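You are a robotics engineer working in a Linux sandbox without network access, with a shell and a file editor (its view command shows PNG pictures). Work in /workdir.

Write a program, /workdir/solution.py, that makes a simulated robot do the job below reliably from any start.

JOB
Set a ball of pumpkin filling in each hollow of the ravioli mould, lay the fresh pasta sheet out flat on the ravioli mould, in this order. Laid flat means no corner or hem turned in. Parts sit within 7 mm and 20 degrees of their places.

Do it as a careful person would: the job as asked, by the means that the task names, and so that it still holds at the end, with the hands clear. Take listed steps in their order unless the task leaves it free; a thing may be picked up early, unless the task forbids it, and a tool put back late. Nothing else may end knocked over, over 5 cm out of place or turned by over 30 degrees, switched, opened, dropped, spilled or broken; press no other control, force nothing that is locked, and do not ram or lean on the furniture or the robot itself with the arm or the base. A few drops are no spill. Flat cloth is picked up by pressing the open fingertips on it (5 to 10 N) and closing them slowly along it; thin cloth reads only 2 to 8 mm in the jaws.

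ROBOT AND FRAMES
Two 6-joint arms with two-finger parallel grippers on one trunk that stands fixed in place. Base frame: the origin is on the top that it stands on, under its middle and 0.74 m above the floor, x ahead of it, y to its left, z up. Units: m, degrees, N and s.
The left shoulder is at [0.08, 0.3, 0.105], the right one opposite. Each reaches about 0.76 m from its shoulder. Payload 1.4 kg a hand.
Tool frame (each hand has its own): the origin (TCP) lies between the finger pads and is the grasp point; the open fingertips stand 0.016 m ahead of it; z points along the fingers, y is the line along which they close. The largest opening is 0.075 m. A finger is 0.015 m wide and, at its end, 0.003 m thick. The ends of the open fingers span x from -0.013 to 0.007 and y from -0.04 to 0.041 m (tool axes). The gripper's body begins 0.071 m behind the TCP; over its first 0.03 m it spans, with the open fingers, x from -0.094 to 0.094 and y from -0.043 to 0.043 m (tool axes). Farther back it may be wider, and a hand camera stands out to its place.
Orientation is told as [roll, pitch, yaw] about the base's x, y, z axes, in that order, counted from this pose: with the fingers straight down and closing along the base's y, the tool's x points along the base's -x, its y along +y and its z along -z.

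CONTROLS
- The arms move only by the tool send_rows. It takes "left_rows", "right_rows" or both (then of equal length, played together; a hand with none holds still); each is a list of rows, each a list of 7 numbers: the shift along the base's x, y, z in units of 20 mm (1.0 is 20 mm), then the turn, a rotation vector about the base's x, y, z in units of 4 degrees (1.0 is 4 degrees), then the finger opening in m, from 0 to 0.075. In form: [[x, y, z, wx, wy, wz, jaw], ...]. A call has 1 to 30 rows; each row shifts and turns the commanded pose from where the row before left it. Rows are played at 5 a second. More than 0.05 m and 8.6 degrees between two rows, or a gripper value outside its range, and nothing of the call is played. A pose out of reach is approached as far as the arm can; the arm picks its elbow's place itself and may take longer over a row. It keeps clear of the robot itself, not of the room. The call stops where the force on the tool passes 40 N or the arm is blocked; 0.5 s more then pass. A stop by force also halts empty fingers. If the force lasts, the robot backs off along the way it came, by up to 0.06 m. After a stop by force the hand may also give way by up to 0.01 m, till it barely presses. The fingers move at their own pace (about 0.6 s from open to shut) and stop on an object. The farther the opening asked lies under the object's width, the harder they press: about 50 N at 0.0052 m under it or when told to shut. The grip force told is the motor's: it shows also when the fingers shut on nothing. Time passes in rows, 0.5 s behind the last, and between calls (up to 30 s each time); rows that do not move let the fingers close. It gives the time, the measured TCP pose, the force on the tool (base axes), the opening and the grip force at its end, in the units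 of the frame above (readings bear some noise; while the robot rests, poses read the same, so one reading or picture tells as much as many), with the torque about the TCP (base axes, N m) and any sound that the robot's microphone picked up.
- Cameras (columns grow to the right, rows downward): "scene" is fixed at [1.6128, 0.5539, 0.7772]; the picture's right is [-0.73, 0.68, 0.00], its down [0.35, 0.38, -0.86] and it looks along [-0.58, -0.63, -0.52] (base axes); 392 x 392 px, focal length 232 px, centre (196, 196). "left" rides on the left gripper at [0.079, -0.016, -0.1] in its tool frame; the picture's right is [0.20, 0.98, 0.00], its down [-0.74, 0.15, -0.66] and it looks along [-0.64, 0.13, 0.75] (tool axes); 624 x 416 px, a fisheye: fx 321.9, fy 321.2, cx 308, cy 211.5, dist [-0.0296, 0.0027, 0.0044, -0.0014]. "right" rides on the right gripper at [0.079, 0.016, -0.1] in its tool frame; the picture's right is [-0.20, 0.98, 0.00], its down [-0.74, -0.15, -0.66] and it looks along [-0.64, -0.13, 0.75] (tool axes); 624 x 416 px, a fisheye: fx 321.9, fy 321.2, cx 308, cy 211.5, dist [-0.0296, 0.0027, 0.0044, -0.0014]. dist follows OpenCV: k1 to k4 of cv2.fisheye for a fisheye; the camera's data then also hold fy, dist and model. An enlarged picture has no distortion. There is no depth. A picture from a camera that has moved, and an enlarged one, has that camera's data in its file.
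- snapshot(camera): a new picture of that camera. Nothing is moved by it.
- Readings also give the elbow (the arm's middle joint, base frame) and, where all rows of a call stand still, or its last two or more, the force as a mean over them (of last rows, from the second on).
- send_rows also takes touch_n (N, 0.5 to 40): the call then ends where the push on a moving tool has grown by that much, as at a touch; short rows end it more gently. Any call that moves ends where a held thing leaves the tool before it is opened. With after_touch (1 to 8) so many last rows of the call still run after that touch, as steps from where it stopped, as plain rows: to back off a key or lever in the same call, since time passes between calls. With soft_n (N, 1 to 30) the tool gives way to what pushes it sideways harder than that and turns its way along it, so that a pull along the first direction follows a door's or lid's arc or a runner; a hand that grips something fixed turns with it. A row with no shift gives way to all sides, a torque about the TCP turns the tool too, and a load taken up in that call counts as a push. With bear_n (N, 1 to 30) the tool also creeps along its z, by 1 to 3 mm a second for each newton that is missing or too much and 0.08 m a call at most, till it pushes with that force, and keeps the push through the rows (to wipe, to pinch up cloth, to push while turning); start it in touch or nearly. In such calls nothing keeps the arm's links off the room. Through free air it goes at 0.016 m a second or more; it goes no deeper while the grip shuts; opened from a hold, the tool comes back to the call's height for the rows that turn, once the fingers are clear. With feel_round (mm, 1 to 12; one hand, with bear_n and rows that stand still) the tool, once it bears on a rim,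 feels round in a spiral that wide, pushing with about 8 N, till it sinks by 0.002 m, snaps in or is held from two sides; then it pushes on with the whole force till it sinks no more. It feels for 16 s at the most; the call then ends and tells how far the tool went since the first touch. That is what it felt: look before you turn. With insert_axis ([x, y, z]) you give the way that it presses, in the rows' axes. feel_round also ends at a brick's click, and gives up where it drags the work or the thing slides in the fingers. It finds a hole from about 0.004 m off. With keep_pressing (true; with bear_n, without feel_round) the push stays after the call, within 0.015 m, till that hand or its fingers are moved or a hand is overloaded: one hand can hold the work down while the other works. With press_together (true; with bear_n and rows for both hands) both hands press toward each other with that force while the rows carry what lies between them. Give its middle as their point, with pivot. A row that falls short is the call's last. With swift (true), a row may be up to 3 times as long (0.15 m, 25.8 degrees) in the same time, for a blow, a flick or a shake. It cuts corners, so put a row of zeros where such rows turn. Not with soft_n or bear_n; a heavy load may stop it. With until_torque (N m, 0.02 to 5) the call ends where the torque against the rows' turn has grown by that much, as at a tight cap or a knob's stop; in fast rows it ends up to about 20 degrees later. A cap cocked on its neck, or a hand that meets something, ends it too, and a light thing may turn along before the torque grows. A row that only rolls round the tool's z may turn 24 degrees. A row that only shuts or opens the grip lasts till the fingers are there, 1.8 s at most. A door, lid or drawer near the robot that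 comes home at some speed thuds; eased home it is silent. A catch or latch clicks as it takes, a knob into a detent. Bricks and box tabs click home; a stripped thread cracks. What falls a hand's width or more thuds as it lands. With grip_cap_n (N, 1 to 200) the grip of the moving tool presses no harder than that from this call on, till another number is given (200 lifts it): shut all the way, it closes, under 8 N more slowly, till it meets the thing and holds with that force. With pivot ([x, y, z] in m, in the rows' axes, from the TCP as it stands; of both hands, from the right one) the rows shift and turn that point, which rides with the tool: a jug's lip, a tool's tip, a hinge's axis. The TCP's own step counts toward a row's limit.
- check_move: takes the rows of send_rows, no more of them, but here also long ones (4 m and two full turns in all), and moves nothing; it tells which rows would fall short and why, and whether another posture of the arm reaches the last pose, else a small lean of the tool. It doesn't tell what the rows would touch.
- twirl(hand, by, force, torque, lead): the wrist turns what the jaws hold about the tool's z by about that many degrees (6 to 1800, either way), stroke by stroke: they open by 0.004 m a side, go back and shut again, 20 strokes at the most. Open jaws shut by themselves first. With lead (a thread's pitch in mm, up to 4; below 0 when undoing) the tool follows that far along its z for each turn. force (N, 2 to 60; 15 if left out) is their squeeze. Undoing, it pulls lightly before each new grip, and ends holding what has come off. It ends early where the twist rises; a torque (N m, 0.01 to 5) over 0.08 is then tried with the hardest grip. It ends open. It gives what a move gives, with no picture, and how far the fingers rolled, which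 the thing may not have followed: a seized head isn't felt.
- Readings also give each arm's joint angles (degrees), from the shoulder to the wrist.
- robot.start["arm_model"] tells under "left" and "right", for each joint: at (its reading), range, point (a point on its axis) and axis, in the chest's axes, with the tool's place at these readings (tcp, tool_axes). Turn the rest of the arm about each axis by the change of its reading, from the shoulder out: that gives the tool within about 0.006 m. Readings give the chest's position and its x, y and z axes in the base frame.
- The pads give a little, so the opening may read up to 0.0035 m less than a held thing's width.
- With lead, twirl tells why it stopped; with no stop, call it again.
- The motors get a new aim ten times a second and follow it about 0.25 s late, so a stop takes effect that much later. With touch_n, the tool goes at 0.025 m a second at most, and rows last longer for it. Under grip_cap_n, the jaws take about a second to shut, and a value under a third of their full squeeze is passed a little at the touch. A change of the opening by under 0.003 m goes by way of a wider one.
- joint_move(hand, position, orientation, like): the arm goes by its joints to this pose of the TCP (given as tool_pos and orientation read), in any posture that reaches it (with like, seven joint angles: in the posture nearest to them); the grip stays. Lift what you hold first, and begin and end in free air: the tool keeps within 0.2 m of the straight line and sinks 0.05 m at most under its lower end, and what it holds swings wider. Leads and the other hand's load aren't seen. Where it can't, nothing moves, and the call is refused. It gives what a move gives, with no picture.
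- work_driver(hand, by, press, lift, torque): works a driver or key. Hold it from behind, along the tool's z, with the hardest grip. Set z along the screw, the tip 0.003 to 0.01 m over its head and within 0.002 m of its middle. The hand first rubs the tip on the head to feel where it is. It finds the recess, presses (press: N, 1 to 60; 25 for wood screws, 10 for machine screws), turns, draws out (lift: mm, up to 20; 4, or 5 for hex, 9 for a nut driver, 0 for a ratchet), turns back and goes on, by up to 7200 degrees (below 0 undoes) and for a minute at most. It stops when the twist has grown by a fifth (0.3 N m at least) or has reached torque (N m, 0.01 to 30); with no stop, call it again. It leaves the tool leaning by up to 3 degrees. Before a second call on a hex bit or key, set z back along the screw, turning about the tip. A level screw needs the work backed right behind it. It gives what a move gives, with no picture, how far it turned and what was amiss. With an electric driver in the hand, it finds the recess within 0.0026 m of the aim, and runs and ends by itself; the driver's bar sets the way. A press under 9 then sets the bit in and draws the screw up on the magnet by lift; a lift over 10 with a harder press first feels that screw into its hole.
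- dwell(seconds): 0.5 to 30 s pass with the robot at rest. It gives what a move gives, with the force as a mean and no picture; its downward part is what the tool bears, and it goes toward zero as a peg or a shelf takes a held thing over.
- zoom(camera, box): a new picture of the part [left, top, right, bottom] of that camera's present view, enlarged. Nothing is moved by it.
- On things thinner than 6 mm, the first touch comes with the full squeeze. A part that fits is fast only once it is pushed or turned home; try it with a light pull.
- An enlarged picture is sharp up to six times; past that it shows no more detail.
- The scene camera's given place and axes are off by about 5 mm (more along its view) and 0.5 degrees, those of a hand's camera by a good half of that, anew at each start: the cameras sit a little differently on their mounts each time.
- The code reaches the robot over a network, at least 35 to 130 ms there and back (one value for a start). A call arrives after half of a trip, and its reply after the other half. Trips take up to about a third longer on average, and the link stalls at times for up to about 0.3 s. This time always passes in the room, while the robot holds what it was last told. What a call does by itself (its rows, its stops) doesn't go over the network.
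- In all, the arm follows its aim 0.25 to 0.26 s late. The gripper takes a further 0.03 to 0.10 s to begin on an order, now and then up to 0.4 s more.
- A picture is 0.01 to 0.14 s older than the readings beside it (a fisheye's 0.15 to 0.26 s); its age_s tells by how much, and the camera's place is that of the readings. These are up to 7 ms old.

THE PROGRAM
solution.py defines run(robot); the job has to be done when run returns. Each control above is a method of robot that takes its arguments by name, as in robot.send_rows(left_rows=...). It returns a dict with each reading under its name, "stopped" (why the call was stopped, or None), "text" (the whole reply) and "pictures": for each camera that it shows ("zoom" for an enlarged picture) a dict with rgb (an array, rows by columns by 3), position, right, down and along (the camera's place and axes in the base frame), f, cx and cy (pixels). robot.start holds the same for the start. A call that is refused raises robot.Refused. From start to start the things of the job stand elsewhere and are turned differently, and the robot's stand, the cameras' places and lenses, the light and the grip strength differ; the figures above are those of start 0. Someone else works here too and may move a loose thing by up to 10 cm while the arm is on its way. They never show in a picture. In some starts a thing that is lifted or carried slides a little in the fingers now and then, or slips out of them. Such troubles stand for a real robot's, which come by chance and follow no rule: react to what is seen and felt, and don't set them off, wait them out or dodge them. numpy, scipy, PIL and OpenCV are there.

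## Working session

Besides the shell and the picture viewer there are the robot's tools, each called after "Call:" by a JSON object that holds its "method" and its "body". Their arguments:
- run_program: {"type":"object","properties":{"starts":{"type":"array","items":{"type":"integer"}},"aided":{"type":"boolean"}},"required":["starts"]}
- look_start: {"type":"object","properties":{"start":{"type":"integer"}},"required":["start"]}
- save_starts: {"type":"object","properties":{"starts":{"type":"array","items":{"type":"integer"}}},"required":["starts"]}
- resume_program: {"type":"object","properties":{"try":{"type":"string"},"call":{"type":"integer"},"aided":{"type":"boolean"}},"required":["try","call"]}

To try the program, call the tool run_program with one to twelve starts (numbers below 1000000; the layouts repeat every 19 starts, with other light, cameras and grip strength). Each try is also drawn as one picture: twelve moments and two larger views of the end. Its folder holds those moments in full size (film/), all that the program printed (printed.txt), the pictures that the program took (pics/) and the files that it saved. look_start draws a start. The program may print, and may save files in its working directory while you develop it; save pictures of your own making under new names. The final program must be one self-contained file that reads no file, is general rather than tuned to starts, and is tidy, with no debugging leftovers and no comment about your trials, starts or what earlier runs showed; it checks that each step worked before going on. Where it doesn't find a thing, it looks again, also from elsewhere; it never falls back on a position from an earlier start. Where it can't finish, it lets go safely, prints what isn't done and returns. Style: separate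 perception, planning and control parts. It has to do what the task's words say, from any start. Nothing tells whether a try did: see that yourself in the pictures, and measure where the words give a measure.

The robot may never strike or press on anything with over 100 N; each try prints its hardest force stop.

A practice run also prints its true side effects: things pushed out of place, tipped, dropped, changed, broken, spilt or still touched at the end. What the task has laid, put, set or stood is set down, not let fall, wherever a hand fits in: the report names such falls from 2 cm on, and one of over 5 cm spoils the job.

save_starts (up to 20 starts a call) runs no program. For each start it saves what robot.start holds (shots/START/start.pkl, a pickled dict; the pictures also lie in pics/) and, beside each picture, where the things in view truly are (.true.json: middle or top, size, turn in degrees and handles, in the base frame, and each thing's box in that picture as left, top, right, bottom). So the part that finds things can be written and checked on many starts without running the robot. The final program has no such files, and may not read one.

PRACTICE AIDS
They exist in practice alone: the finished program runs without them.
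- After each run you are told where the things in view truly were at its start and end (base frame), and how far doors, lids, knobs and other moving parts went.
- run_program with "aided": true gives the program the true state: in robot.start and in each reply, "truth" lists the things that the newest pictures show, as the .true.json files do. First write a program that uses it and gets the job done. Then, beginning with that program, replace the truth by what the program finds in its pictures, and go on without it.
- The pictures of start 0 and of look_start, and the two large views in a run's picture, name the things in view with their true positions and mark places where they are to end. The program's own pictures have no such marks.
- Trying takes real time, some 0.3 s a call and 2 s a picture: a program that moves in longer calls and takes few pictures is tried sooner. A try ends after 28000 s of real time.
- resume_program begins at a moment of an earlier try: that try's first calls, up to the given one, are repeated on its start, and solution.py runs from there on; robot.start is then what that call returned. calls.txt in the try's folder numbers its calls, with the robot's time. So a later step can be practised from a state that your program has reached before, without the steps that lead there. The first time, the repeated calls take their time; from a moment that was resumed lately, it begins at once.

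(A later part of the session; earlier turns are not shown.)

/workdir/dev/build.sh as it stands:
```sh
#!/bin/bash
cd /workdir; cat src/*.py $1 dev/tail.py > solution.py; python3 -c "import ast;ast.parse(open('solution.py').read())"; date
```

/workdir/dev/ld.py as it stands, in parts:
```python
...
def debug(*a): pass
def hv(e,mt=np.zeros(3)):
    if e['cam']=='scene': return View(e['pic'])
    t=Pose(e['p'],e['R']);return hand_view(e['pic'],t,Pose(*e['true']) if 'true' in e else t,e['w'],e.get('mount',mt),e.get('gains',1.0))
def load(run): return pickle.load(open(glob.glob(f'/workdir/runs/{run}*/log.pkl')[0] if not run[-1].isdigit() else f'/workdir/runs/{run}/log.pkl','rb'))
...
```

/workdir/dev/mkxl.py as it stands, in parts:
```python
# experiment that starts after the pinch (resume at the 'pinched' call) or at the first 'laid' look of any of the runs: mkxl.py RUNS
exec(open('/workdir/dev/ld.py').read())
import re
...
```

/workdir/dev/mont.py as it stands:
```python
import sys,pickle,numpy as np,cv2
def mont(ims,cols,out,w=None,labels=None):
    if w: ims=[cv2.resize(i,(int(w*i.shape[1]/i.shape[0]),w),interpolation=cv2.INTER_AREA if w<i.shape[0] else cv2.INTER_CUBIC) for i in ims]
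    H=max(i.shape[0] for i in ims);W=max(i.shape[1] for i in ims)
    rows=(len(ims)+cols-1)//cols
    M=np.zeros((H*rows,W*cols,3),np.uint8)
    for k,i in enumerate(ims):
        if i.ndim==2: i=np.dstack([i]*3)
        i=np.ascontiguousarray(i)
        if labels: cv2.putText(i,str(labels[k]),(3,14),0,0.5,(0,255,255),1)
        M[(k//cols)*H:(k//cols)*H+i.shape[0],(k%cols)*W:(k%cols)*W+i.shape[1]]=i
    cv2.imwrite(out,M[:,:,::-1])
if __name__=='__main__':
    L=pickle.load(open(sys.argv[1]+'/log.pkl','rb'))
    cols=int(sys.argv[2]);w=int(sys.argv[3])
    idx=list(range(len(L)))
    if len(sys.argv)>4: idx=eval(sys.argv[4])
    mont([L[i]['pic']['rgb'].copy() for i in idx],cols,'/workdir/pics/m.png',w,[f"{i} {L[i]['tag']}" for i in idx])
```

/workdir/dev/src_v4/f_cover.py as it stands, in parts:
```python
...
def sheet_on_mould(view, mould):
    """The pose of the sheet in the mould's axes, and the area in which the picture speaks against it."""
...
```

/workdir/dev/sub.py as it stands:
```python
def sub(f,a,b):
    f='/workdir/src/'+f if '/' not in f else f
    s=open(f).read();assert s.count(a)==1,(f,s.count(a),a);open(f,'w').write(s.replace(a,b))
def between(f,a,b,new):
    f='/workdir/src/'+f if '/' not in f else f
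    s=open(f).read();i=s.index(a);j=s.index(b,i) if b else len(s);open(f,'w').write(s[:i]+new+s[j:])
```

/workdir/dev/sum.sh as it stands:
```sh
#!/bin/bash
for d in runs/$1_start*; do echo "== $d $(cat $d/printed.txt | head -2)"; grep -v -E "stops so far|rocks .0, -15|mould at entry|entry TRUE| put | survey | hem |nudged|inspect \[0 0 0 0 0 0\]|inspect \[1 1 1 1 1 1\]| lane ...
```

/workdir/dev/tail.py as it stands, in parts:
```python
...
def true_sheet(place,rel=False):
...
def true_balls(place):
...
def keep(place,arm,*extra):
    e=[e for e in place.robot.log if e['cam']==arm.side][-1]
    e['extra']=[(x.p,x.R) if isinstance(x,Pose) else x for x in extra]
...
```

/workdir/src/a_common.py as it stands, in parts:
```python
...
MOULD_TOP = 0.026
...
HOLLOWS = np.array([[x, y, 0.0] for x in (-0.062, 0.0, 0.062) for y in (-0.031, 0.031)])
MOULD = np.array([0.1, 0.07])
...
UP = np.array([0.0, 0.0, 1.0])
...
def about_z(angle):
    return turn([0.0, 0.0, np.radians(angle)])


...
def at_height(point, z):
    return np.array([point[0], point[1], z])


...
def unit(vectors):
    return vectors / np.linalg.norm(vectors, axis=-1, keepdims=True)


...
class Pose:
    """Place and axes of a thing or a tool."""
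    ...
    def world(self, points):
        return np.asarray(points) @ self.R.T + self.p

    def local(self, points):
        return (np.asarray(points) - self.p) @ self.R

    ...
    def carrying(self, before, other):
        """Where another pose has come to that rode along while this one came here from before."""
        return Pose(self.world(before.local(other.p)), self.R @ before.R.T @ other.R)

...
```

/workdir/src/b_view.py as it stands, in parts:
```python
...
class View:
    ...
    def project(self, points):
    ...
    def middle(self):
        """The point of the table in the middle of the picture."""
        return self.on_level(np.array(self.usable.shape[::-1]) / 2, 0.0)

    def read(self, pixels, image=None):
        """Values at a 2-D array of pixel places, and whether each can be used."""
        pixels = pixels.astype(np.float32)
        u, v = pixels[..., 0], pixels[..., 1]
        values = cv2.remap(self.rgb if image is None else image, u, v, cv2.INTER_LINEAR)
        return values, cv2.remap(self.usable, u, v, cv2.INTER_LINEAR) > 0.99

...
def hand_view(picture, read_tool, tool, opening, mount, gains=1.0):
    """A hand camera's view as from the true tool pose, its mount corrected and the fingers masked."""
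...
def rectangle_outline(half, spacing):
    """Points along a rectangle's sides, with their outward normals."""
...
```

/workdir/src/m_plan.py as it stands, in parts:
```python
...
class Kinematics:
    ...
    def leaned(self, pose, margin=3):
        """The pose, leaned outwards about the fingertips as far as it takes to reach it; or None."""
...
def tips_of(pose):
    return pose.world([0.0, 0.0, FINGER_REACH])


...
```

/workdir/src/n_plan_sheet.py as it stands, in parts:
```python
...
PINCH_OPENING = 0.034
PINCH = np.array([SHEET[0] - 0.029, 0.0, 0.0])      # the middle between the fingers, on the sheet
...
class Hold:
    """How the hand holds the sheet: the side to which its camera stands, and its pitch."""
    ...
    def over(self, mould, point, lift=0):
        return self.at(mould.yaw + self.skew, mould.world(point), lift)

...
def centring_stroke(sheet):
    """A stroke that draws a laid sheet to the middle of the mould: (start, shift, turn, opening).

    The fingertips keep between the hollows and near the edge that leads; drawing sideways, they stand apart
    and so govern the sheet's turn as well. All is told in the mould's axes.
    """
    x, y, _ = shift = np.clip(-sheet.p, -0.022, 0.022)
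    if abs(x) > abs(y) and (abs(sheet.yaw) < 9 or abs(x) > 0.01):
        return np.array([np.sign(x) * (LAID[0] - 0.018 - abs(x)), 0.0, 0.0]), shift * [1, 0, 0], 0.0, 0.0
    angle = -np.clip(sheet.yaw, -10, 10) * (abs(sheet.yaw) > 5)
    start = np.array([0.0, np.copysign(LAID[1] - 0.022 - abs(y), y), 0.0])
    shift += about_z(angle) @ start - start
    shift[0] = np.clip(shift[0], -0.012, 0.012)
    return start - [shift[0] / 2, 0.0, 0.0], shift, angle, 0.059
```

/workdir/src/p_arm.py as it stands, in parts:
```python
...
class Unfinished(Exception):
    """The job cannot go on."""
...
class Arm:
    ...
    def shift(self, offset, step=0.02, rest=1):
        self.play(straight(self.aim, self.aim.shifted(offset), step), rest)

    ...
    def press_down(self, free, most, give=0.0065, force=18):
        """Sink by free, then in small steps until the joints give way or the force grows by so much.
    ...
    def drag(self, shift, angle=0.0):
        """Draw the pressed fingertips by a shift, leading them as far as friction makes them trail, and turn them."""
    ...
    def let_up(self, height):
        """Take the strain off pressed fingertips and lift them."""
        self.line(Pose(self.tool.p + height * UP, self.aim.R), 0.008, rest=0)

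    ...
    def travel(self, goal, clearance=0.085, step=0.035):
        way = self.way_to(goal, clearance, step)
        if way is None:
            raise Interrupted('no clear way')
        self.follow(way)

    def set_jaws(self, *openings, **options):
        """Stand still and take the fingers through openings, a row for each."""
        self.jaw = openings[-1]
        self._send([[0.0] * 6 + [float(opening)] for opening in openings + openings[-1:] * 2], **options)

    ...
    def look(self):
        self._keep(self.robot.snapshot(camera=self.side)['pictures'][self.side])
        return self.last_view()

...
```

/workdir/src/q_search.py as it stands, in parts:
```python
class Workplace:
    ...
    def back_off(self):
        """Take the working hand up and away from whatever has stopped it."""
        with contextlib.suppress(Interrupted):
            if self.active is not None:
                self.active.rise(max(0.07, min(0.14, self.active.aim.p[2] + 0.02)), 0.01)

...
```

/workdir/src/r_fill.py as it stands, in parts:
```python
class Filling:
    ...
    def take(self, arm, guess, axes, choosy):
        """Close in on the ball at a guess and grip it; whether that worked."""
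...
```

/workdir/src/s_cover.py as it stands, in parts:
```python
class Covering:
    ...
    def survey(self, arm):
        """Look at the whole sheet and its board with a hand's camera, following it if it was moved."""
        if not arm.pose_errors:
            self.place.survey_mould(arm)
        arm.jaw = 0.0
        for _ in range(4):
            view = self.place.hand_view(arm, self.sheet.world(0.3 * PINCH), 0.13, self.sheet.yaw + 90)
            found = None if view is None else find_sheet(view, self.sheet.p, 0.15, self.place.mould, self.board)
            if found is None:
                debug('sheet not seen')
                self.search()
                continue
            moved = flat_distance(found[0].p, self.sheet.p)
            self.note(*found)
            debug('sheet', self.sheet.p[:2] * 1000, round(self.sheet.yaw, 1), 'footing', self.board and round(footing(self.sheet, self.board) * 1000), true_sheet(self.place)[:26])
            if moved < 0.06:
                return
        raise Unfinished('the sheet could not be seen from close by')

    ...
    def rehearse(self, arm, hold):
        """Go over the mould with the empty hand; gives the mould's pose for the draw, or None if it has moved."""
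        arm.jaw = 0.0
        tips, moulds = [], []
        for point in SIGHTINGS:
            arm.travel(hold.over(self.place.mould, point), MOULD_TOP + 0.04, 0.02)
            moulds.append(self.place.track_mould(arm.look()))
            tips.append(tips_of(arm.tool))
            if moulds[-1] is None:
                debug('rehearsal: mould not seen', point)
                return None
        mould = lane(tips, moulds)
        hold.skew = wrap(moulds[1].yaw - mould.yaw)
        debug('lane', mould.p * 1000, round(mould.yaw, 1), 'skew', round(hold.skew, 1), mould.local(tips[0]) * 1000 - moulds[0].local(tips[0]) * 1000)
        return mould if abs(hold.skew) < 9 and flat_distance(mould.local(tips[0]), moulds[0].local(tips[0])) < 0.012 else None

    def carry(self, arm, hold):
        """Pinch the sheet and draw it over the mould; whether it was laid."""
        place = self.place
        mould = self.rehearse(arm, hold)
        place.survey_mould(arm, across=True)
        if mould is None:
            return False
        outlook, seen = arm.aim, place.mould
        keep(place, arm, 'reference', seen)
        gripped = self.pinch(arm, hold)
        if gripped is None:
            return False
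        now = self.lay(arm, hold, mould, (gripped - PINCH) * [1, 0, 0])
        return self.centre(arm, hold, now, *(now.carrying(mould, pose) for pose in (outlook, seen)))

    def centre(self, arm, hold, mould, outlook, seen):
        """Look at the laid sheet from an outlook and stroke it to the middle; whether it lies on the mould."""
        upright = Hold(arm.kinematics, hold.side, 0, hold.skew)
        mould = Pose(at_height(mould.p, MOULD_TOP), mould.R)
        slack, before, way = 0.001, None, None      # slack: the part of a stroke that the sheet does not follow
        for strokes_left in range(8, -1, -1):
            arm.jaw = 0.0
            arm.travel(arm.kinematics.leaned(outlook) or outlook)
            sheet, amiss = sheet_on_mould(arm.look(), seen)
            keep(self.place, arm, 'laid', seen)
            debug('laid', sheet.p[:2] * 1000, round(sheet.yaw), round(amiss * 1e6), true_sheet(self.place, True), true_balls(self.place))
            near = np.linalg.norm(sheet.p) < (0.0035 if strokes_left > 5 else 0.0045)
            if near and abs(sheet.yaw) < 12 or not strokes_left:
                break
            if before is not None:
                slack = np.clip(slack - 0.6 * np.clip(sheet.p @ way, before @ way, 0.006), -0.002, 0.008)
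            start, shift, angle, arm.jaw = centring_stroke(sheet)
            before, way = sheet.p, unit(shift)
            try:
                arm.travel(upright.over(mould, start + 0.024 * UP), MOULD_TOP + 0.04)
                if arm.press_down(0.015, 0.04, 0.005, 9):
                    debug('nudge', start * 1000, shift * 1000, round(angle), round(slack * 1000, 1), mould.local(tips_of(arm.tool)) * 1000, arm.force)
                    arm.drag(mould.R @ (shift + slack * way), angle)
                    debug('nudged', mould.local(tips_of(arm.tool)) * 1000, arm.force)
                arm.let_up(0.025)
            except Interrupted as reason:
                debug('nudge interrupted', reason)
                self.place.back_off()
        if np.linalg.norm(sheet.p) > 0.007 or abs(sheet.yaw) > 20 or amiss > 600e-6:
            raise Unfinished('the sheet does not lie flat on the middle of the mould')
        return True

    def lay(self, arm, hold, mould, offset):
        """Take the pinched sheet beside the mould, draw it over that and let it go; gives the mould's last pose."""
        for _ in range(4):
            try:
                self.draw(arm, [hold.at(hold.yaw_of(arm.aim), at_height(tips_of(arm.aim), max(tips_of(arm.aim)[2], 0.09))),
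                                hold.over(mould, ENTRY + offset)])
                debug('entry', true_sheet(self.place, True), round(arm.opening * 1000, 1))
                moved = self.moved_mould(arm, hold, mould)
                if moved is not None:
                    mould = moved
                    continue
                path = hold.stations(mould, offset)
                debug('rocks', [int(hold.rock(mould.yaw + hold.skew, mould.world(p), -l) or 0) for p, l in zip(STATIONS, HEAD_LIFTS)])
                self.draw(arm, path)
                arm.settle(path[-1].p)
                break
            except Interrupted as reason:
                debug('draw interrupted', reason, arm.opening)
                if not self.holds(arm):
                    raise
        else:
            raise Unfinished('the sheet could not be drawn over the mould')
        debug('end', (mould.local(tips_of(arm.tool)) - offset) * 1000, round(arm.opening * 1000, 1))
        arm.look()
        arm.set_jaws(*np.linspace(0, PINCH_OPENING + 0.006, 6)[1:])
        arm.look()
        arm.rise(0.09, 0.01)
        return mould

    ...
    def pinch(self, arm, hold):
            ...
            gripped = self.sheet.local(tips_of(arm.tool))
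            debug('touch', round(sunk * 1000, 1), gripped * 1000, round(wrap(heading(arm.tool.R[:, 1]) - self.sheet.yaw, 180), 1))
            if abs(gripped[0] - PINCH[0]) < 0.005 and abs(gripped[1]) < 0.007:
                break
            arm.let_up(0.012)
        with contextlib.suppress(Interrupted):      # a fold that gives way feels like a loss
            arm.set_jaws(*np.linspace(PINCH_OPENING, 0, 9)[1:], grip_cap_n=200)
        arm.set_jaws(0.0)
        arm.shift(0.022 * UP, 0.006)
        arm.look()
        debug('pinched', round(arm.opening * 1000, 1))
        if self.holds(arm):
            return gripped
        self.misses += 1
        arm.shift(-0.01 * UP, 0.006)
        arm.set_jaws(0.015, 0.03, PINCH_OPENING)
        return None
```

View /workdir/pics/m.png

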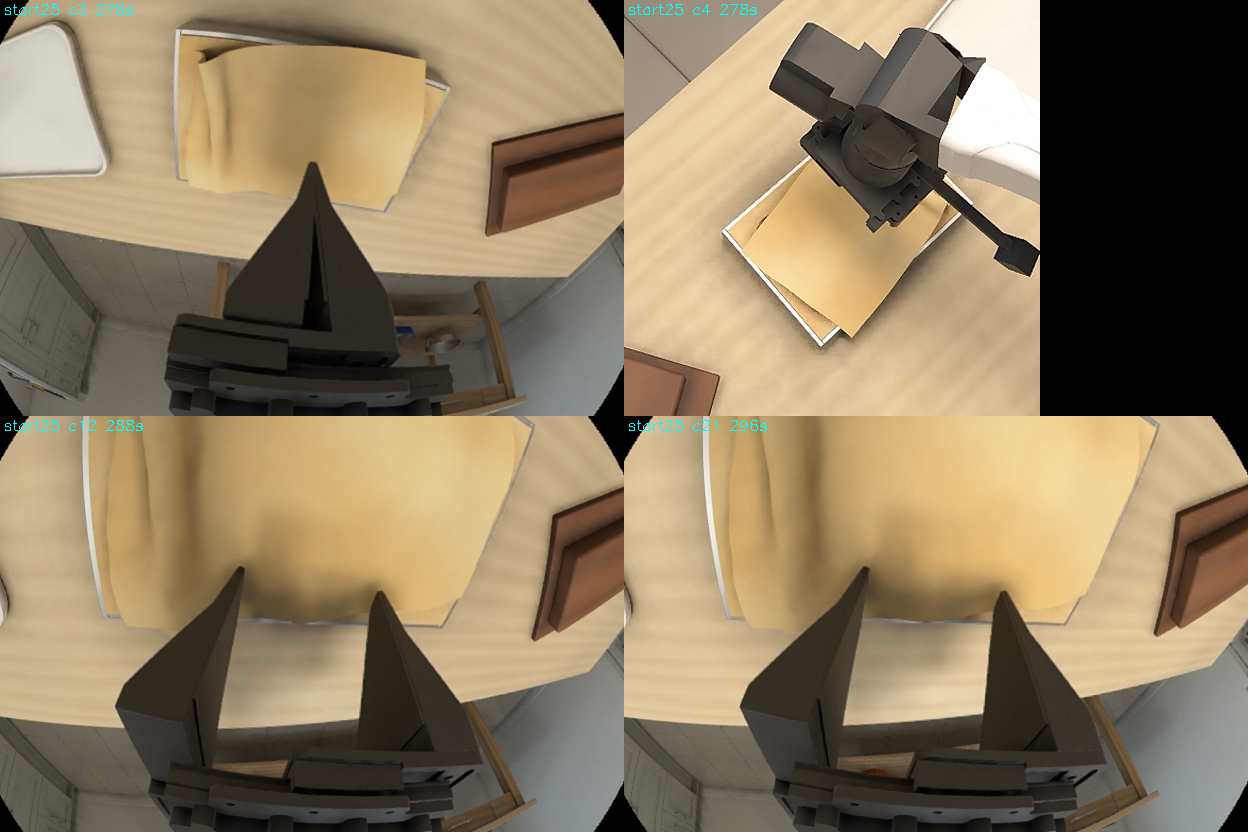

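```bash
cd /workdir; cat dev/ld.py | head -40; cat > /tmp/t1.py <<'EOF'
exec(open('dev/ld.py').read())
import pickle
L=pickle.load(open('runs/045_start25/log.pkl','rb'))
for e in L: print(e['tag'],e['cam'],e['p'],e.get('true') and e['true'][0], e.get('mount'))
out=[]
for e in [L[0],L[2],L[3]]:
    v=hand_view(e['pic'],Pose(e['p'],e['R']),Pose(*e['true']),e['w'],e['mount'],e['gains'])
    im=e['pic']['rgb'].copy()
    for col,m in (((255,0,0),Pose(np.array([401.8,101.9,26])/1000,about_z(-138.4))),((0,255,0),Pose(np.array([399.7,104,26])/1000,about_z(-140.07)))):
        pts,_=rectangle_outline(MOULD,0.004)
        for u in v.project(m.world(pts)): cv2.circle(im,tuple(int(a) for a in u),1,col,-1)
        for h in HOLLOWS:
            u=v.project(m.world(h)); cv2.circle(im,tuple(int(a) for a in u),3,col,-1)
    out.append(im)
cv2.imwrite('pics/m.png',np.vstack([np.hstack(out[:2]),np.hstack(out[1:])])[...,::-1])
EOF
python3 /tmp/t1.py
```

```text
import sys,glob,pickle,time,json
sys.path.insert(0,'/workdir/dev')
exec(''.join(open(f).read() for f in sorted(glob.glob('/workdir/src/*.py'))))
from mont import mont
np.set_printoptions(precision=1,suppress=True,linewidth=200)
def truth_of(s):
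    return json.load(open(f'/workdir/shots/{s%19}/pics/000_scene.true.json'))['things']
def th(T,n): return [t for t in T if t['name']==n]
def draw(im,view,P,col=(0,0,255),r=1):
    for u,v in view.project(np.array(P).reshape(-1,3)):
        if abs(u)<5000 and abs(v)<5000: cv2.circle(im,(int(round(u)),int(round(v))),r,col,-1)
def draw_mould(im,view,m):
    sp=np.array([direction(a) for a in range(0,360,30)])
    draw(im,view,m.world((HOLLOWS[:,None]+HOLLOW_RADIUS*sp).reshape(-1,3)));draw(im,view,m.world(rectangle_outline(LINING,0.012)[0]))
def debug(*a): pass
def hv(e,mt=np.zeros(3)):
    if e['cam']=='scene': return View(e['pic'])
    t=Pose(e['p'],e['R']);return hand_view(e['pic'],t,Pose(*e['true']) if 'true' in e else t,e['w'],e.get('mount',mt),e.get('gains',1.0))
def load(run): return pickle.load(open(glob.glob(f'/workdir/runs/{run}*/log.pkl')[0] if not run[-1].isdigit() else f'/workdir/runs/{run}/log.pkl','rb'))
def tpose(t,z): return Pose(at_height(t['centre'],z),about_z(t['yaw']))
c3 278s left [0.4 0.1 0.1] [0.4 0.1 0.1] [-0. -0. -0.]
c4 278s scene [0.4 0.1 0.1] None None
c12 288s left [0.4 0.1 0.1] [0.4 0.1 0.1] [-0. -0. -0.]
c21 296s left [0.4 0.1 0. ] [0.4 0.1 0. ] [-0. -0. -0.]
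```

View /workdir/pics/m.png

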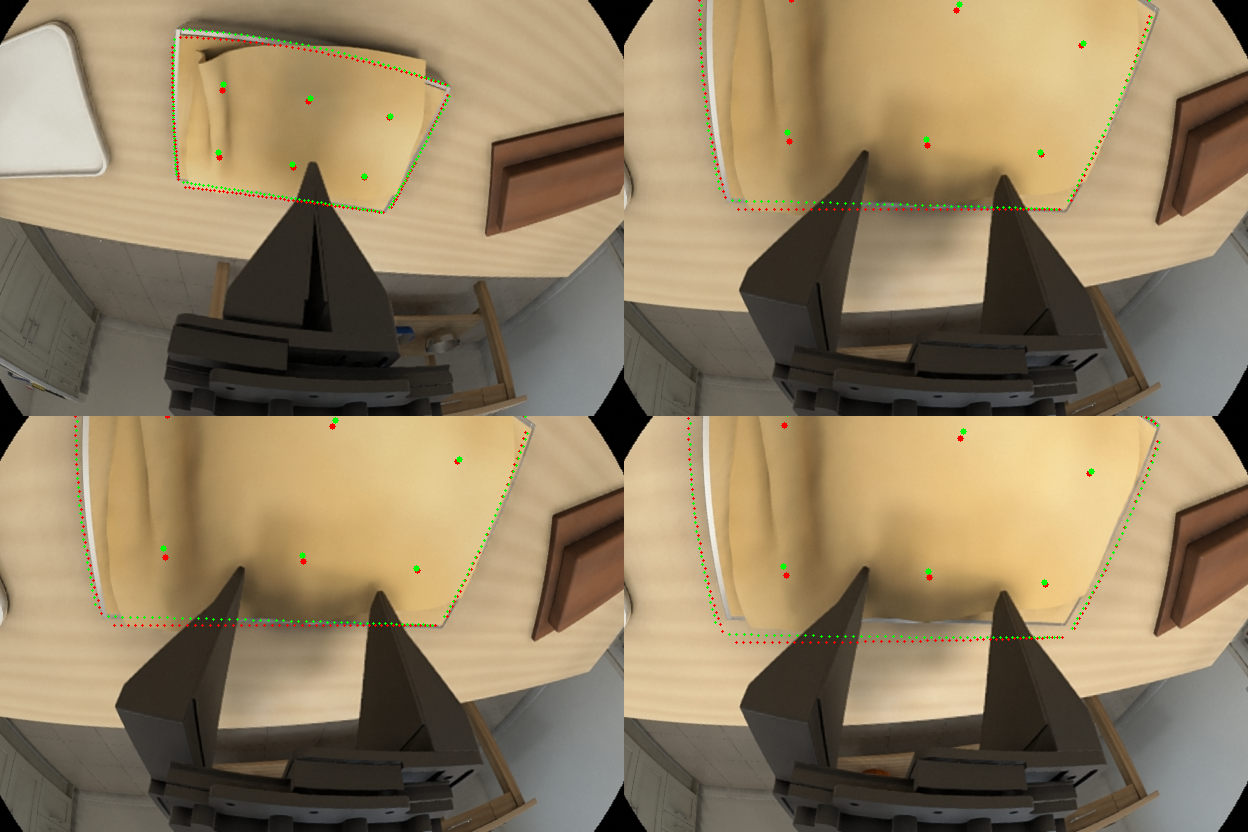

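```bash
cd /workdir; grep -A16 "^def centring_stroke" dev/src_v4/n_plan_sheet.py; grep -h -E " nudge " runs/0[23]*/dbg.txt | cut -c1-120 | awk '{print}' | tail -50
```

```text
def centring_stroke(sheet):
    """A way of the fingertips that draws a laid sheet to the middle of the mould: (start, shift, opening).

    They keep between the hollows and near the edge that leads; drawing sideways, they stand apart,
    so that the sheet does not turn. All is told in the mould's axes.
    """
    shift = np.clip(-sheet.p, -0.022, 0.022)
    x, y, _ = -sheet.p
    if abs(x) > abs(y):
        return np.array([np.sign(x) * (LAID[0] - 0.018 - abs(x)), 0.0, 0.0]), shift * [1, 0, 0], 0.0
    shift[0] = np.clip(x, -0.006, 0.006)
    return np.array([-shift[0] / 2, np.sign(y) * (LAID[1] - 0.022 - abs(y)), 0.0]), shift, 0.059
[12 296s] nudge [-31.   25.3   0. ] [ 0.  18.4  0. ] [-33.1  24.4   2.2]
[26 311s] nudge [73.6  0.   0. ] [4.4 0.  0. ] [73.3  0.8  3. ]
[41 327s] nudge [ 31.  -38.2   0. ] [ 0.  -7.1  0. ] [ 28.7 -37.8   2.5]
[246 289s] nudge [-31.   39.4   0. ] [0.  6.3 0. ] [-31.4  38.6  -0.4]
[235 246s] nudge [70.1  0.   0. ] [7.9 0.  0. ] [72.4 -0.9  2. ]
[253 264s] nudge [69.  0.  0.] [9. 0. 0.] [70.6 -0.   2.5]
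[270 282s] nudge [70.  0.  0.] [8. 0. 0.] [71.7 -0.2  3.2]
[288 300s] nudge [71.  0.  0.] [7. 0. 0.] [72.3 -0.   3.3]
[305 318s] nudge [73.  0.  0.] [5. 0. 0.] [74.8 -0.8  3.3]
[321 335s] nudge [73.  0.  0.] [5. 0. 0.] [74.7 -1.2  3.8]
[255 306s] nudge [-31.   34.2   0. ] [ 0. 11.  0.] [-31.5  37.7   3.5]
[23 244s] nudge [70.1  0.   0. ] [7.9 0.  0. ] [71.9 -0.   3. ]
[39 260s] nudge [71.2  0.   0. ] [6.8 0.  0. ] [72.5 -0.3  2.5]
[55 277s] nudge [72.2  0.   0. ] [5.8 0.  0. ] [73.2 -0.2  2.4]
[70 292s] nudge [72.1  0.   0. ] [5.9 0.  0. ] [74.8 -0.4  2.6]
[23 244s] nudge [70.1  0.   0. ] [7.9 0.  0. ] [72.2 -1.3  2.6]
[40 262s] nudge [70.2  0.   0. ] [7.8 0.  0. ] [71.5 -2.3  2.3]
[246 277s] nudge [-0.8 39.7  0. ] [ 1.7  4.8 -0. ] [-1.6 42.8  4.3]
[485 456s] nudge [ 0.  39.6  0. ] [-0.   4.9 -0. ] [ 1.4 42.6 -0.5]
[395 373s] nudge [-61.6   0.    0. ] [-13.9  -0.   -0. ] [-64.5   1.7  20.8]
[405 384s] nudge [-61.7   0.    0. ] [-13.8  -0.   -0. ] [-63.5   1.3  19.2]
[414 395s] nudge [-62.6   0.    0. ] [-12.9  -0.   -0. ] [-65.3   2.6  20.3]
[423 405s] nudge [-62.8   0.    0. ] [-12.7  -0.   -0. ] [-65.    1.8  19.7]
[433 416s] nudge [-63.   0.   0.] [-12.5  -0.   -0. ] [-64.7   2.9  19.5]
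[442 426s] nudge [-62.8   0.    0. ] [-12.7  -0.   -0. ] [-64.1   1.4  20.4]
```

```bash
cd /workdir; cat dev/sub.py; python3 - <<'EOF'
exec(open('dev/sub.py').read())
sub('src/n_plan_sheet.py','def centring_stroke(sheet):','def centring_stroke(sheet, apart):')
sub('src/n_plan_sheet.py','''    The fingertips keep between the hollows and near the edge that leads; drawing sideways, they stand apart
    and so govern the sheet's turn as well. All is told in the mould's axes.''','''    The fingertips keep between the hollows and near the edge that leads. Drawing sideways, they govern the sheet's
    turn as well: by their own if they stand apart, else by the side that they take. All is told in the mould's axes.''')
sub('src/n_plan_sheet.py','''    shift += about_z(angle) @ start - start
    shift[0] = np.clip(shift[0], -0.012, 0.012)
    return start - [shift[0] / 2, 0.0, 0.0], shift, angle, 0.059''','''    shift += apart * (about_z(angle) @ start - start)
    shift[0] = np.clip(shift[0], -0.012, 0.012)
    start[0] = -shift[0] / 2 - (not apart) * np.copysign(0.031, sheet.yaw * y)
    return start, shift, angle * apart, 0.059 * apart''')
sub('src/s_cover.py','''        for strokes_left in range(8, -1, -1):''','''        apart = True
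        for strokes_left in range(8, -1, -1):''')
sub('src/s_cover.py','''            if before is not None:
                slack = np.clip(slack - 0.6 * np.clip(sheet.p @ way, before @ way, 0.006), -0.002, 0.008)
            start, shift, angle, arm.jaw = centring_stroke(sheet)''','''            if before is not None:
                slack = np.clip(slack - 0.6 * np.clip(sheet.p @ way, before @ way, 0.006), -0.002, 0.008)
                apart ^= bool(abs(way[1]) > 0.3 and (sheet.p - before) @ way < -0.3 * before @ way)
            start, shift, angle, arm.jaw = centring_stroke(sheet, apart)''')
EOF
dev/build.sh dev/xl.py
```

```text
def sub(f,a,b):
    f='/workdir/src/'+f if '/' not in f else f
    s=open(f).read();assert s.count(a)==1,(f,s.count(a),a);open(f,'w').write(s.replace(a,b))
def between(f,a,b,new):
    f='/workdir/src/'+f if '/' not in f else f
    s=open(f).read();i=s.index(a);j=s.index(b,i) if b else len(s);open(f,'w').write(s[:i]+new+s[j:])
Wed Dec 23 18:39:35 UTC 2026
```

Call:
{"method": "resume_program", "body": {"try": "040_start25", "call": 231, "aided": true}}

```text
start 25: the program ran to its end; ended at 340 s after 59 calls; force stops 0; side effects: none; picture: runs/046_start25/film.png
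truly, at the start (base frame, m): ravioli mould middle [0.396, 0.1, 0.013], turned 42.0 degrees; pumpkin filling ball middle [0.171, -0.208, 0.018], turned 57.0 degrees; pumpkin filling ball middle [0.21, -0.15, 0.018], turned 10.0 degrees; pumpkin filling ball middle [0.254, -0.1, 0.018], turned -111.0 degrees; pumpkin filling ball middle [0.115, -0.158, 0.018], turned -44.0 degrees; pumpkin filling ball middle [0.151, -0.107, 0.018], turned -165.0 degrees; pumpkin filling ball middle [0.195, -0.056, 0.018], turned 49.0 degrees; fresh pasta sheet middle [0.598, 0.287, 0.024], its own corners [[0.578, 0.18, 0.001], [0.703, 0.309, 0.001], [0.617, 0.396, 0.029], [0.494, 0.266, 0.001]], 98% lying open; ravioli mould top [0.396, 0.1, 0.026], turned 42.0 degrees; pasta board middle [0.615, 0.334, 0.014], turned 76.0 degrees; white platter middle [0.183, -0.129, 0.006], turned 52.0 degrees
truly, at the end (base frame, m): ravioli mould middle [0.396, 0.1, 0.013], turned 42.0 degrees; fresh pasta sheet middle [0.393, 0.098, 0.032], its own corners [[0.37, -0.014, 0.027], [0.503, 0.118, 0.027], [0.411, 0.205, 0.026], [0.296, 0.092, 0.027]], 97% lying open; ravioli mould top [0.396, 0.1, 0.026], turned 42.0 degrees; white platter middle [0.183, -0.129, 0.006], turned 52.0 degrees; pasta board middle [0.615, 0.334, 0.014], turned 76.0 degrees
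```

```bash
cd /workdir; dev/sum.sh 046 200
```

```text
== runs/046_start25 
[4 278s] laid [ 4.4 -4.5] 12 179 TRUE [4,-5,6] [[86,73,-1],[-98,42,0],[-72,-82,-5],[84,-55,1]] 0.96 top 0.05 
[9 286s] bears 4.0 13.8
[9 286s] nudge [-1.3 40. 0. ] [2.5 3.9 0. ] -10 1.0 [-1. 38.7 10.6] [ 3.3 -2.9 13.3]
[15 292s] laid [ 3.3 -4.8] 12 178 TRUE [4,-5,6] [[86,73,0],[-98,42,0],[-72,-82,-5],[84,-56,1]] 0.97 top 0.05 
[22 301s] bears 6.2 9.8
[22 301s] nudge [-29.4 39.7 0. ] [-3.3 4.8 0. ] 0 1.8 [-31.2 37.7 4.4] [ 2.4 -3.2 10.3]
[30 308s] laid [-1.4 -1.1] 13 118 TRUE [-1,-1,6] [[79,78,-3],[-104,45,-2],[-77,-79,-4],[85,-49,1]] 0.97 top 0.048 
[37 318s] bears 4.9 10.9
[37 318s] nudge [-31.7 43.4 0. ] [1.4 1.1 0. ] 0 1.9 [-34.1 42.1 4.9] [ 1.8 -3.1 11.4]
[43 322s] laid [-2.1 -0.9] 14 116 TRUE [-2,-1,6] [[79,78,-3],[-104,45,-2],[-77,-79,-4],[85,-49,1]] 0.97 top 0.048 
[48 330s] bears 4.0 11.3
[48 330s] nudge [-4.8 43.6 0. ] [9.7 0.2 0. ] -10 2.9 [-4.9 42.1 10.7] [ 1.5 -1.6 12.1]
[56 338s] laid [ 3.5 -0.6] 6 8 TRUE [4,-1,6] [[96,67,1],[-92,58,1],[-81,-68,0],[80,-61,1]] 0.97 top 0.049 
```

```bash
cd /workdir; ls runs | wc -l; grep -l -E "lost ball|draw interrupted" runs/*/dbg.txt | while read f; do echo $f; grep -E "lost ball|draw interrupted" $f | cut -c1-160 | head -3; done; grep -h -o -E "! \['[^']{0,60}" runs/0[34]*/dbg.txt | sed -E 's/[0-9.]+/N/g' | sort | uniq -c | sort -rn | head
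```

```text
100
runs/029_start2/dbg.txt
[94 87s] lost ball
    110 ! ['stops so far: N, the hardest at N N
      4 ! ['left hand out of reach, approached as far as the arm can: ro
      3 ! ['stopped in row N (left hand): the held thing left the tool; 
      2 ! ['stopped in row N (left hand): the force on the tool passed i
```

```bash
cd /workdir; grep -B3 -A8 "lost ball" runs/029_start2/dbg.txt | cut -c1-220; grep -h -B1 -A2 "held thing left" runs/0[234]*/dbg.txt | cut -c1-200 | head -40
```

```text
[88 81s] mould lost
[90 83s] ! ['stopped in row 6 (left hand): the held thing left the tool; the commanded pose is now the measured one'] [0.3752, 0.1052, 0.0713]
[90 83s] interrupted stopped in row 6 (left hand): the held thing left the tool; the commanded pose is now the measured one
[94 87s] lost ball
[100 92s] survey left [345.1  17.4  32.6] 98.0
[100 92s] inspect [0 0 0 0 1 0] [0 1 0 1 1 1] 3,3,z24,t3
[137 128s] mould lost
[140 130s] survey left [344.9  20.8  29.7] 97.0
[140 130s] inspect [0 0 1 0 1 0] [0 1 0 1 1 1] -0,-22,z53,t1 2,4,z24,t3
[475 282s] survey right [349.5  38.   26. ] 99.3
[475 282s] inspect [0 1 1 1 1 1] [1 1 1 1 1 0] -2,3,z31,t177 -2,0,z29,t3 3,2,z28,t105 1,3,z27,t3 2,5,z24,t3
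[615 282s] no stance [ 100.9 -204.8   22.3]
[63 289s] touch -5.5 [70.2  3.5 15. ] -1.1
[64 292s] ! ['stopped in row 7 (left hand): the held thing left the tool; the commanded pose is now the measured one'] [0.5855, 0.2881, 0.0499]
[64 292s] interrupted stopped in row 7 (left hand): the held thing left the tool; the commanded pose is now the measured one
[68 295s] sheet [647.8 359.7] 164.0 footing -35 TRUE [569,365,57] -123.5 h
[77 309s] slide [ 22.4 -44.7] True [-1.1 -2.3  7.7]
--
[88 81s] mould lost
[90 83s] ! ['stopped in row 6 (left hand): the held thing left the tool; the commanded pose is now the measured one'] [0.3752, 0.1052, 0.0713]
[90 83s] interrupted stopped in row 6 (left hand): the held thing left the tool; the commanded pose is now the measured one
[94 87s] lost ball
[100 92s] survey left [345.1  17.4  32.6] 98.0
--
[217 248s] touch 1.5 [70.3  0.3  7.9] 1.2
[218 252s] ! ['stopped in row 7 (left hand): the held thing left the tool; the commanded pose is now the measured one'] [0.5644, 0.2415, 0.0435]
[221 255s] pinched 2.5
[223 259s] entry TRUE [-163,-2,63] [[-130,66,118],[-226,15,-13],[-138,-71,-18],[-133,-49,131]] 0.28 top 0.167 2.5
--
[206 208s] touch -2.5 [69.8 -2.4 11.9] -1.8
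[207 210s] ! ['stopped in row 7 (left hand): the held thing left the tool; the commanded pose is now the measured one'] [0.5404, 0.2415, 0.0475]
[210 213s] pinched 2.1
[212 218s] entry TRUE [-166,5,57] [[-102,51,119],[-223,73,3],[-226,-56,-4],[-104,-27,101]] 0.58 top 0.155 2.1
--
[210 187s] touch -4.5 [70.1 -2.  13.9] -1.0
[211 190s] ! ['stopped in row 6 (left hand): the held thing left the tool; the commanded pose is now the measured one'] [0.548, 0.24, 0.0519]
[214 198s] pinched 2.5
[216 202s] entry TRUE [-157,3,63] [[-111,65,110],[-168,66,-25],[-226,-44,7],[-122,-55,115]] 0.42 top 0.159 2.5
--
[207 203s] touch -2.7 [67.7 -1.9 12.1] 0.6
[208 206s] ! ['stopped in row 5 (left hand): the held thing left the tool; the commanded pose is now the measured one'] [0.1292, -0.0058, 0.0506] [68.5, 14.9, 0.0, 105.2, 61.2, 87.9, 70.8]
[211 213s] pinched 3.1
[212 219s] entry  3.1
```

```bash
cd /workdir; cat > dev/ends.py <<'EOF'
exec(open('/workdir/dev/ld.py').read())
ims=[]
for d in sorted(glob.glob(f'/workdir/runs/{sys.argv[1]}_start*'),key=lambda d:int(d.split('start')[1])):
    L=[e for e in pickle.load(open(d+'/log.pkl','rb')) if e['cam']!='scene' and e.get('extra') and len(e['extra'])==1]
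    if not L: continue
    e=L[-1];v=hv(e);m=Pose(*e['extra'][0])
    u=v.project(m.p).astype(int);im=np.pad(e['pic']['rgb'],((150,150),(200,200),(0,0)))[u[1]+150-115:u[1]+150+115,u[0]+200-165:u[0]+200+165].copy()
    cv2.putText(im,d.split('start')[1],(4,16),0,0.6,(255,0,0),2);ims.append(im)
while len(ims)%4: ims.append(ims[0]*0)
cv2.imwrite('/workdir/pics/m.png',np.vstack([np.hstack(ims[i:i+4]) for i in range(0,len(ims),4)])[...,::-1])
EOF
python3 dev/ends.py 040
```

```text
Traceback (most recent call last):
  File "/workdir/dev/ends.py", line 10, in <module>
    cv2.imwrite('/workdir/pics/m.png',np.vstack([np.hstack(ims[i:i+4]) for i in range(0,len(ims),4)])[...,::-1])
                                      ~~~~~~~~~^^^^^^^^^^^^^^^^^^^^^^^^^^^^^^^^^^^^^^^^^^^^^^^^^^^^^^
ValueError: need at least one array to concatenate
```

View /workdir/pics/m.png

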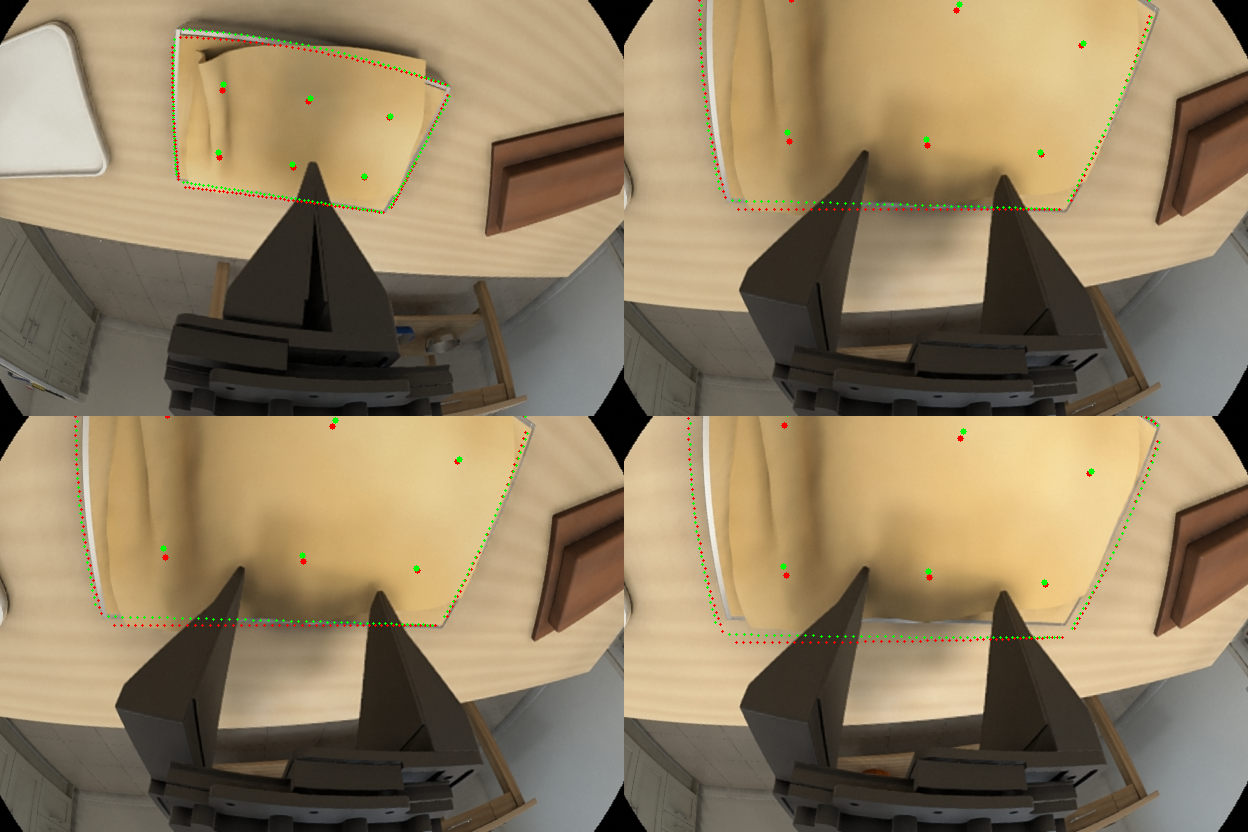

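```bash
cd /workdir; sed -i "s/and e.get('extra') and len(e\['extra'\])==1\]/and e.get('extra') and e['extra'][0]=='laid']/; s/Pose(\*e\['extra'\]\[0\])/Pose(*e['extra'][1])/" dev/ends.py; python3 dev/ends.py 040 && echo ok
```

```text
ok
```

View /workdir/pics/m.png

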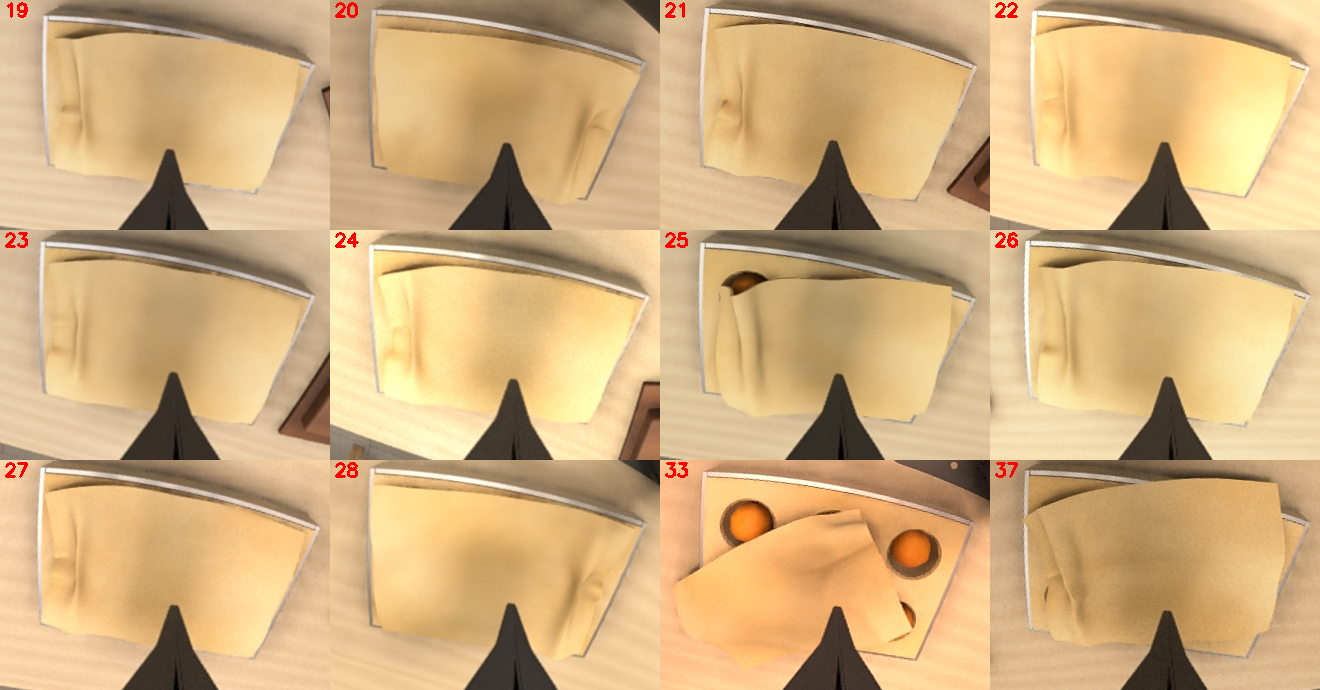

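```bash
cd /workdir; python3 - <<'EOF'
exec(open('dev/sub.py').read())
between('s_cover.py','    def centre(self','    def lay(self','''    def centre(self, arm, hold, mould, outlook, seen):
        """Look at the laid sheet from an outlook, from which the mould was seen so, and stroke it to the middle."""
        upright = Hold(arm.kinematics, hold.side, 0, hold.skew)
        mould = Pose(at_height(mould.p, MOULD_TOP), mould.R)
        slack, apart = 0.001, True      # the part of a stroke that the sheet does not follow; the fingers' stand
        sheet = before = way = None
        for strokes_left in range(8, -1, -1):
            try:
                arm.jaw = 0.0
                arm.travel(arm.kinematics.leaned(outlook) or outlook)
                sheet, amiss = sheet_on_mould(arm.look(), seen)
                keep(self.place, arm, 'laid', seen)
                debug('laid', sheet.p[:2] * 1000, round(sheet.yaw), round(amiss * 1e6), true_sheet(self.place, True), true_balls(self.place))
                near = np.linalg.norm(sheet.p) < (0.0035 if strokes_left > 5 else 0.0045)
                if near and abs(sheet.yaw) < (12 if strokes_left > 5 else 15) or not strokes_left:
                    break
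                if before is not None:
                    slack = np.clip(slack - 0.6 * np.clip(sheet.p @ way, before @ way, 0.006), -0.002, 0.008)
                    apart ^= bool(abs(way[1]) > 0.3 and (sheet.p - before) @ way < -0.3 * before @ way)
                start, shift, angle, arm.jaw = centring_stroke(sheet, apart)
                before, way, sheet = sheet.p, unit(shift), None
                arm.travel(upright.over(mould, start + 0.024 * UP), MOULD_TOP + 0.04)
                if arm.press_down(0.015, 0.04, 0.005, 9):
                    debug('nudge', start * 1000, shift * 1000, round(angle), round(slack * 1000, 1), mould.local(tips_of(arm.tool)) * 1000, arm.force)
                    arm.drag(mould.R @ (shift + slack * way), angle)
                    debug('nudged', mould.local(tips_of(arm.tool)) * 1000, arm.force)
                arm.let_up(0.025)
            except Interrupted as reason:
                debug('nudge interrupted', reason)
                self.place.back_off()
        if sheet is None or np.linalg.norm(sheet.p) > 0.007 or abs(sheet.yaw) > 20 or amiss > 600e-6:
            raise Unfinished('the sheet is not seen to lie flat on the middle of the mould')

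''')
sub('s_cover.py','''        return self.centre(arm, hold, now, *(now.carrying(mould, pose) for pose in (outlook, seen)))''','''        self.centre(arm, hold, now, *(now.carrying(mould, pose) for pose in (outlook, seen)))
        return True''')
sub('s_cover.py','''        for _ in range(4):
            view = self.place.hand_view(arm, self.sheet.world(0.3 * PINCH), 0.13, self.sheet.yaw + 90)''','''        for attempt, aside in enumerate((90, 90, 55, 125, 90)):
            view = self.place.hand_view(arm, self.sheet.world(0.3 * PINCH), 0.13, self.sheet.yaw + aside)''')
sub('s_cover.py','''            if moved < 0.06:
                return''','''            if moved < 0.06 and (self.board is not None or attempt > 2):
                return''')
sub('s_cover.py','''        arm.look()
        arm.set_jaws(*np.linspace(0, PINCH_OPENING + 0.006, 6)[1:])
        arm.look()
''','''        arm.set_jaws(*np.linspace(0, PINCH_OPENING + 0.006, 6)[1:])
''')
sub('s_cover.py','''        arm.shift(0.022 * UP, 0.006)
        arm.look()
''','''        arm.shift(0.022 * UP, 0.006)
''')
EOF
dev/build.sh
```

```text
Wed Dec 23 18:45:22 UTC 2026
```

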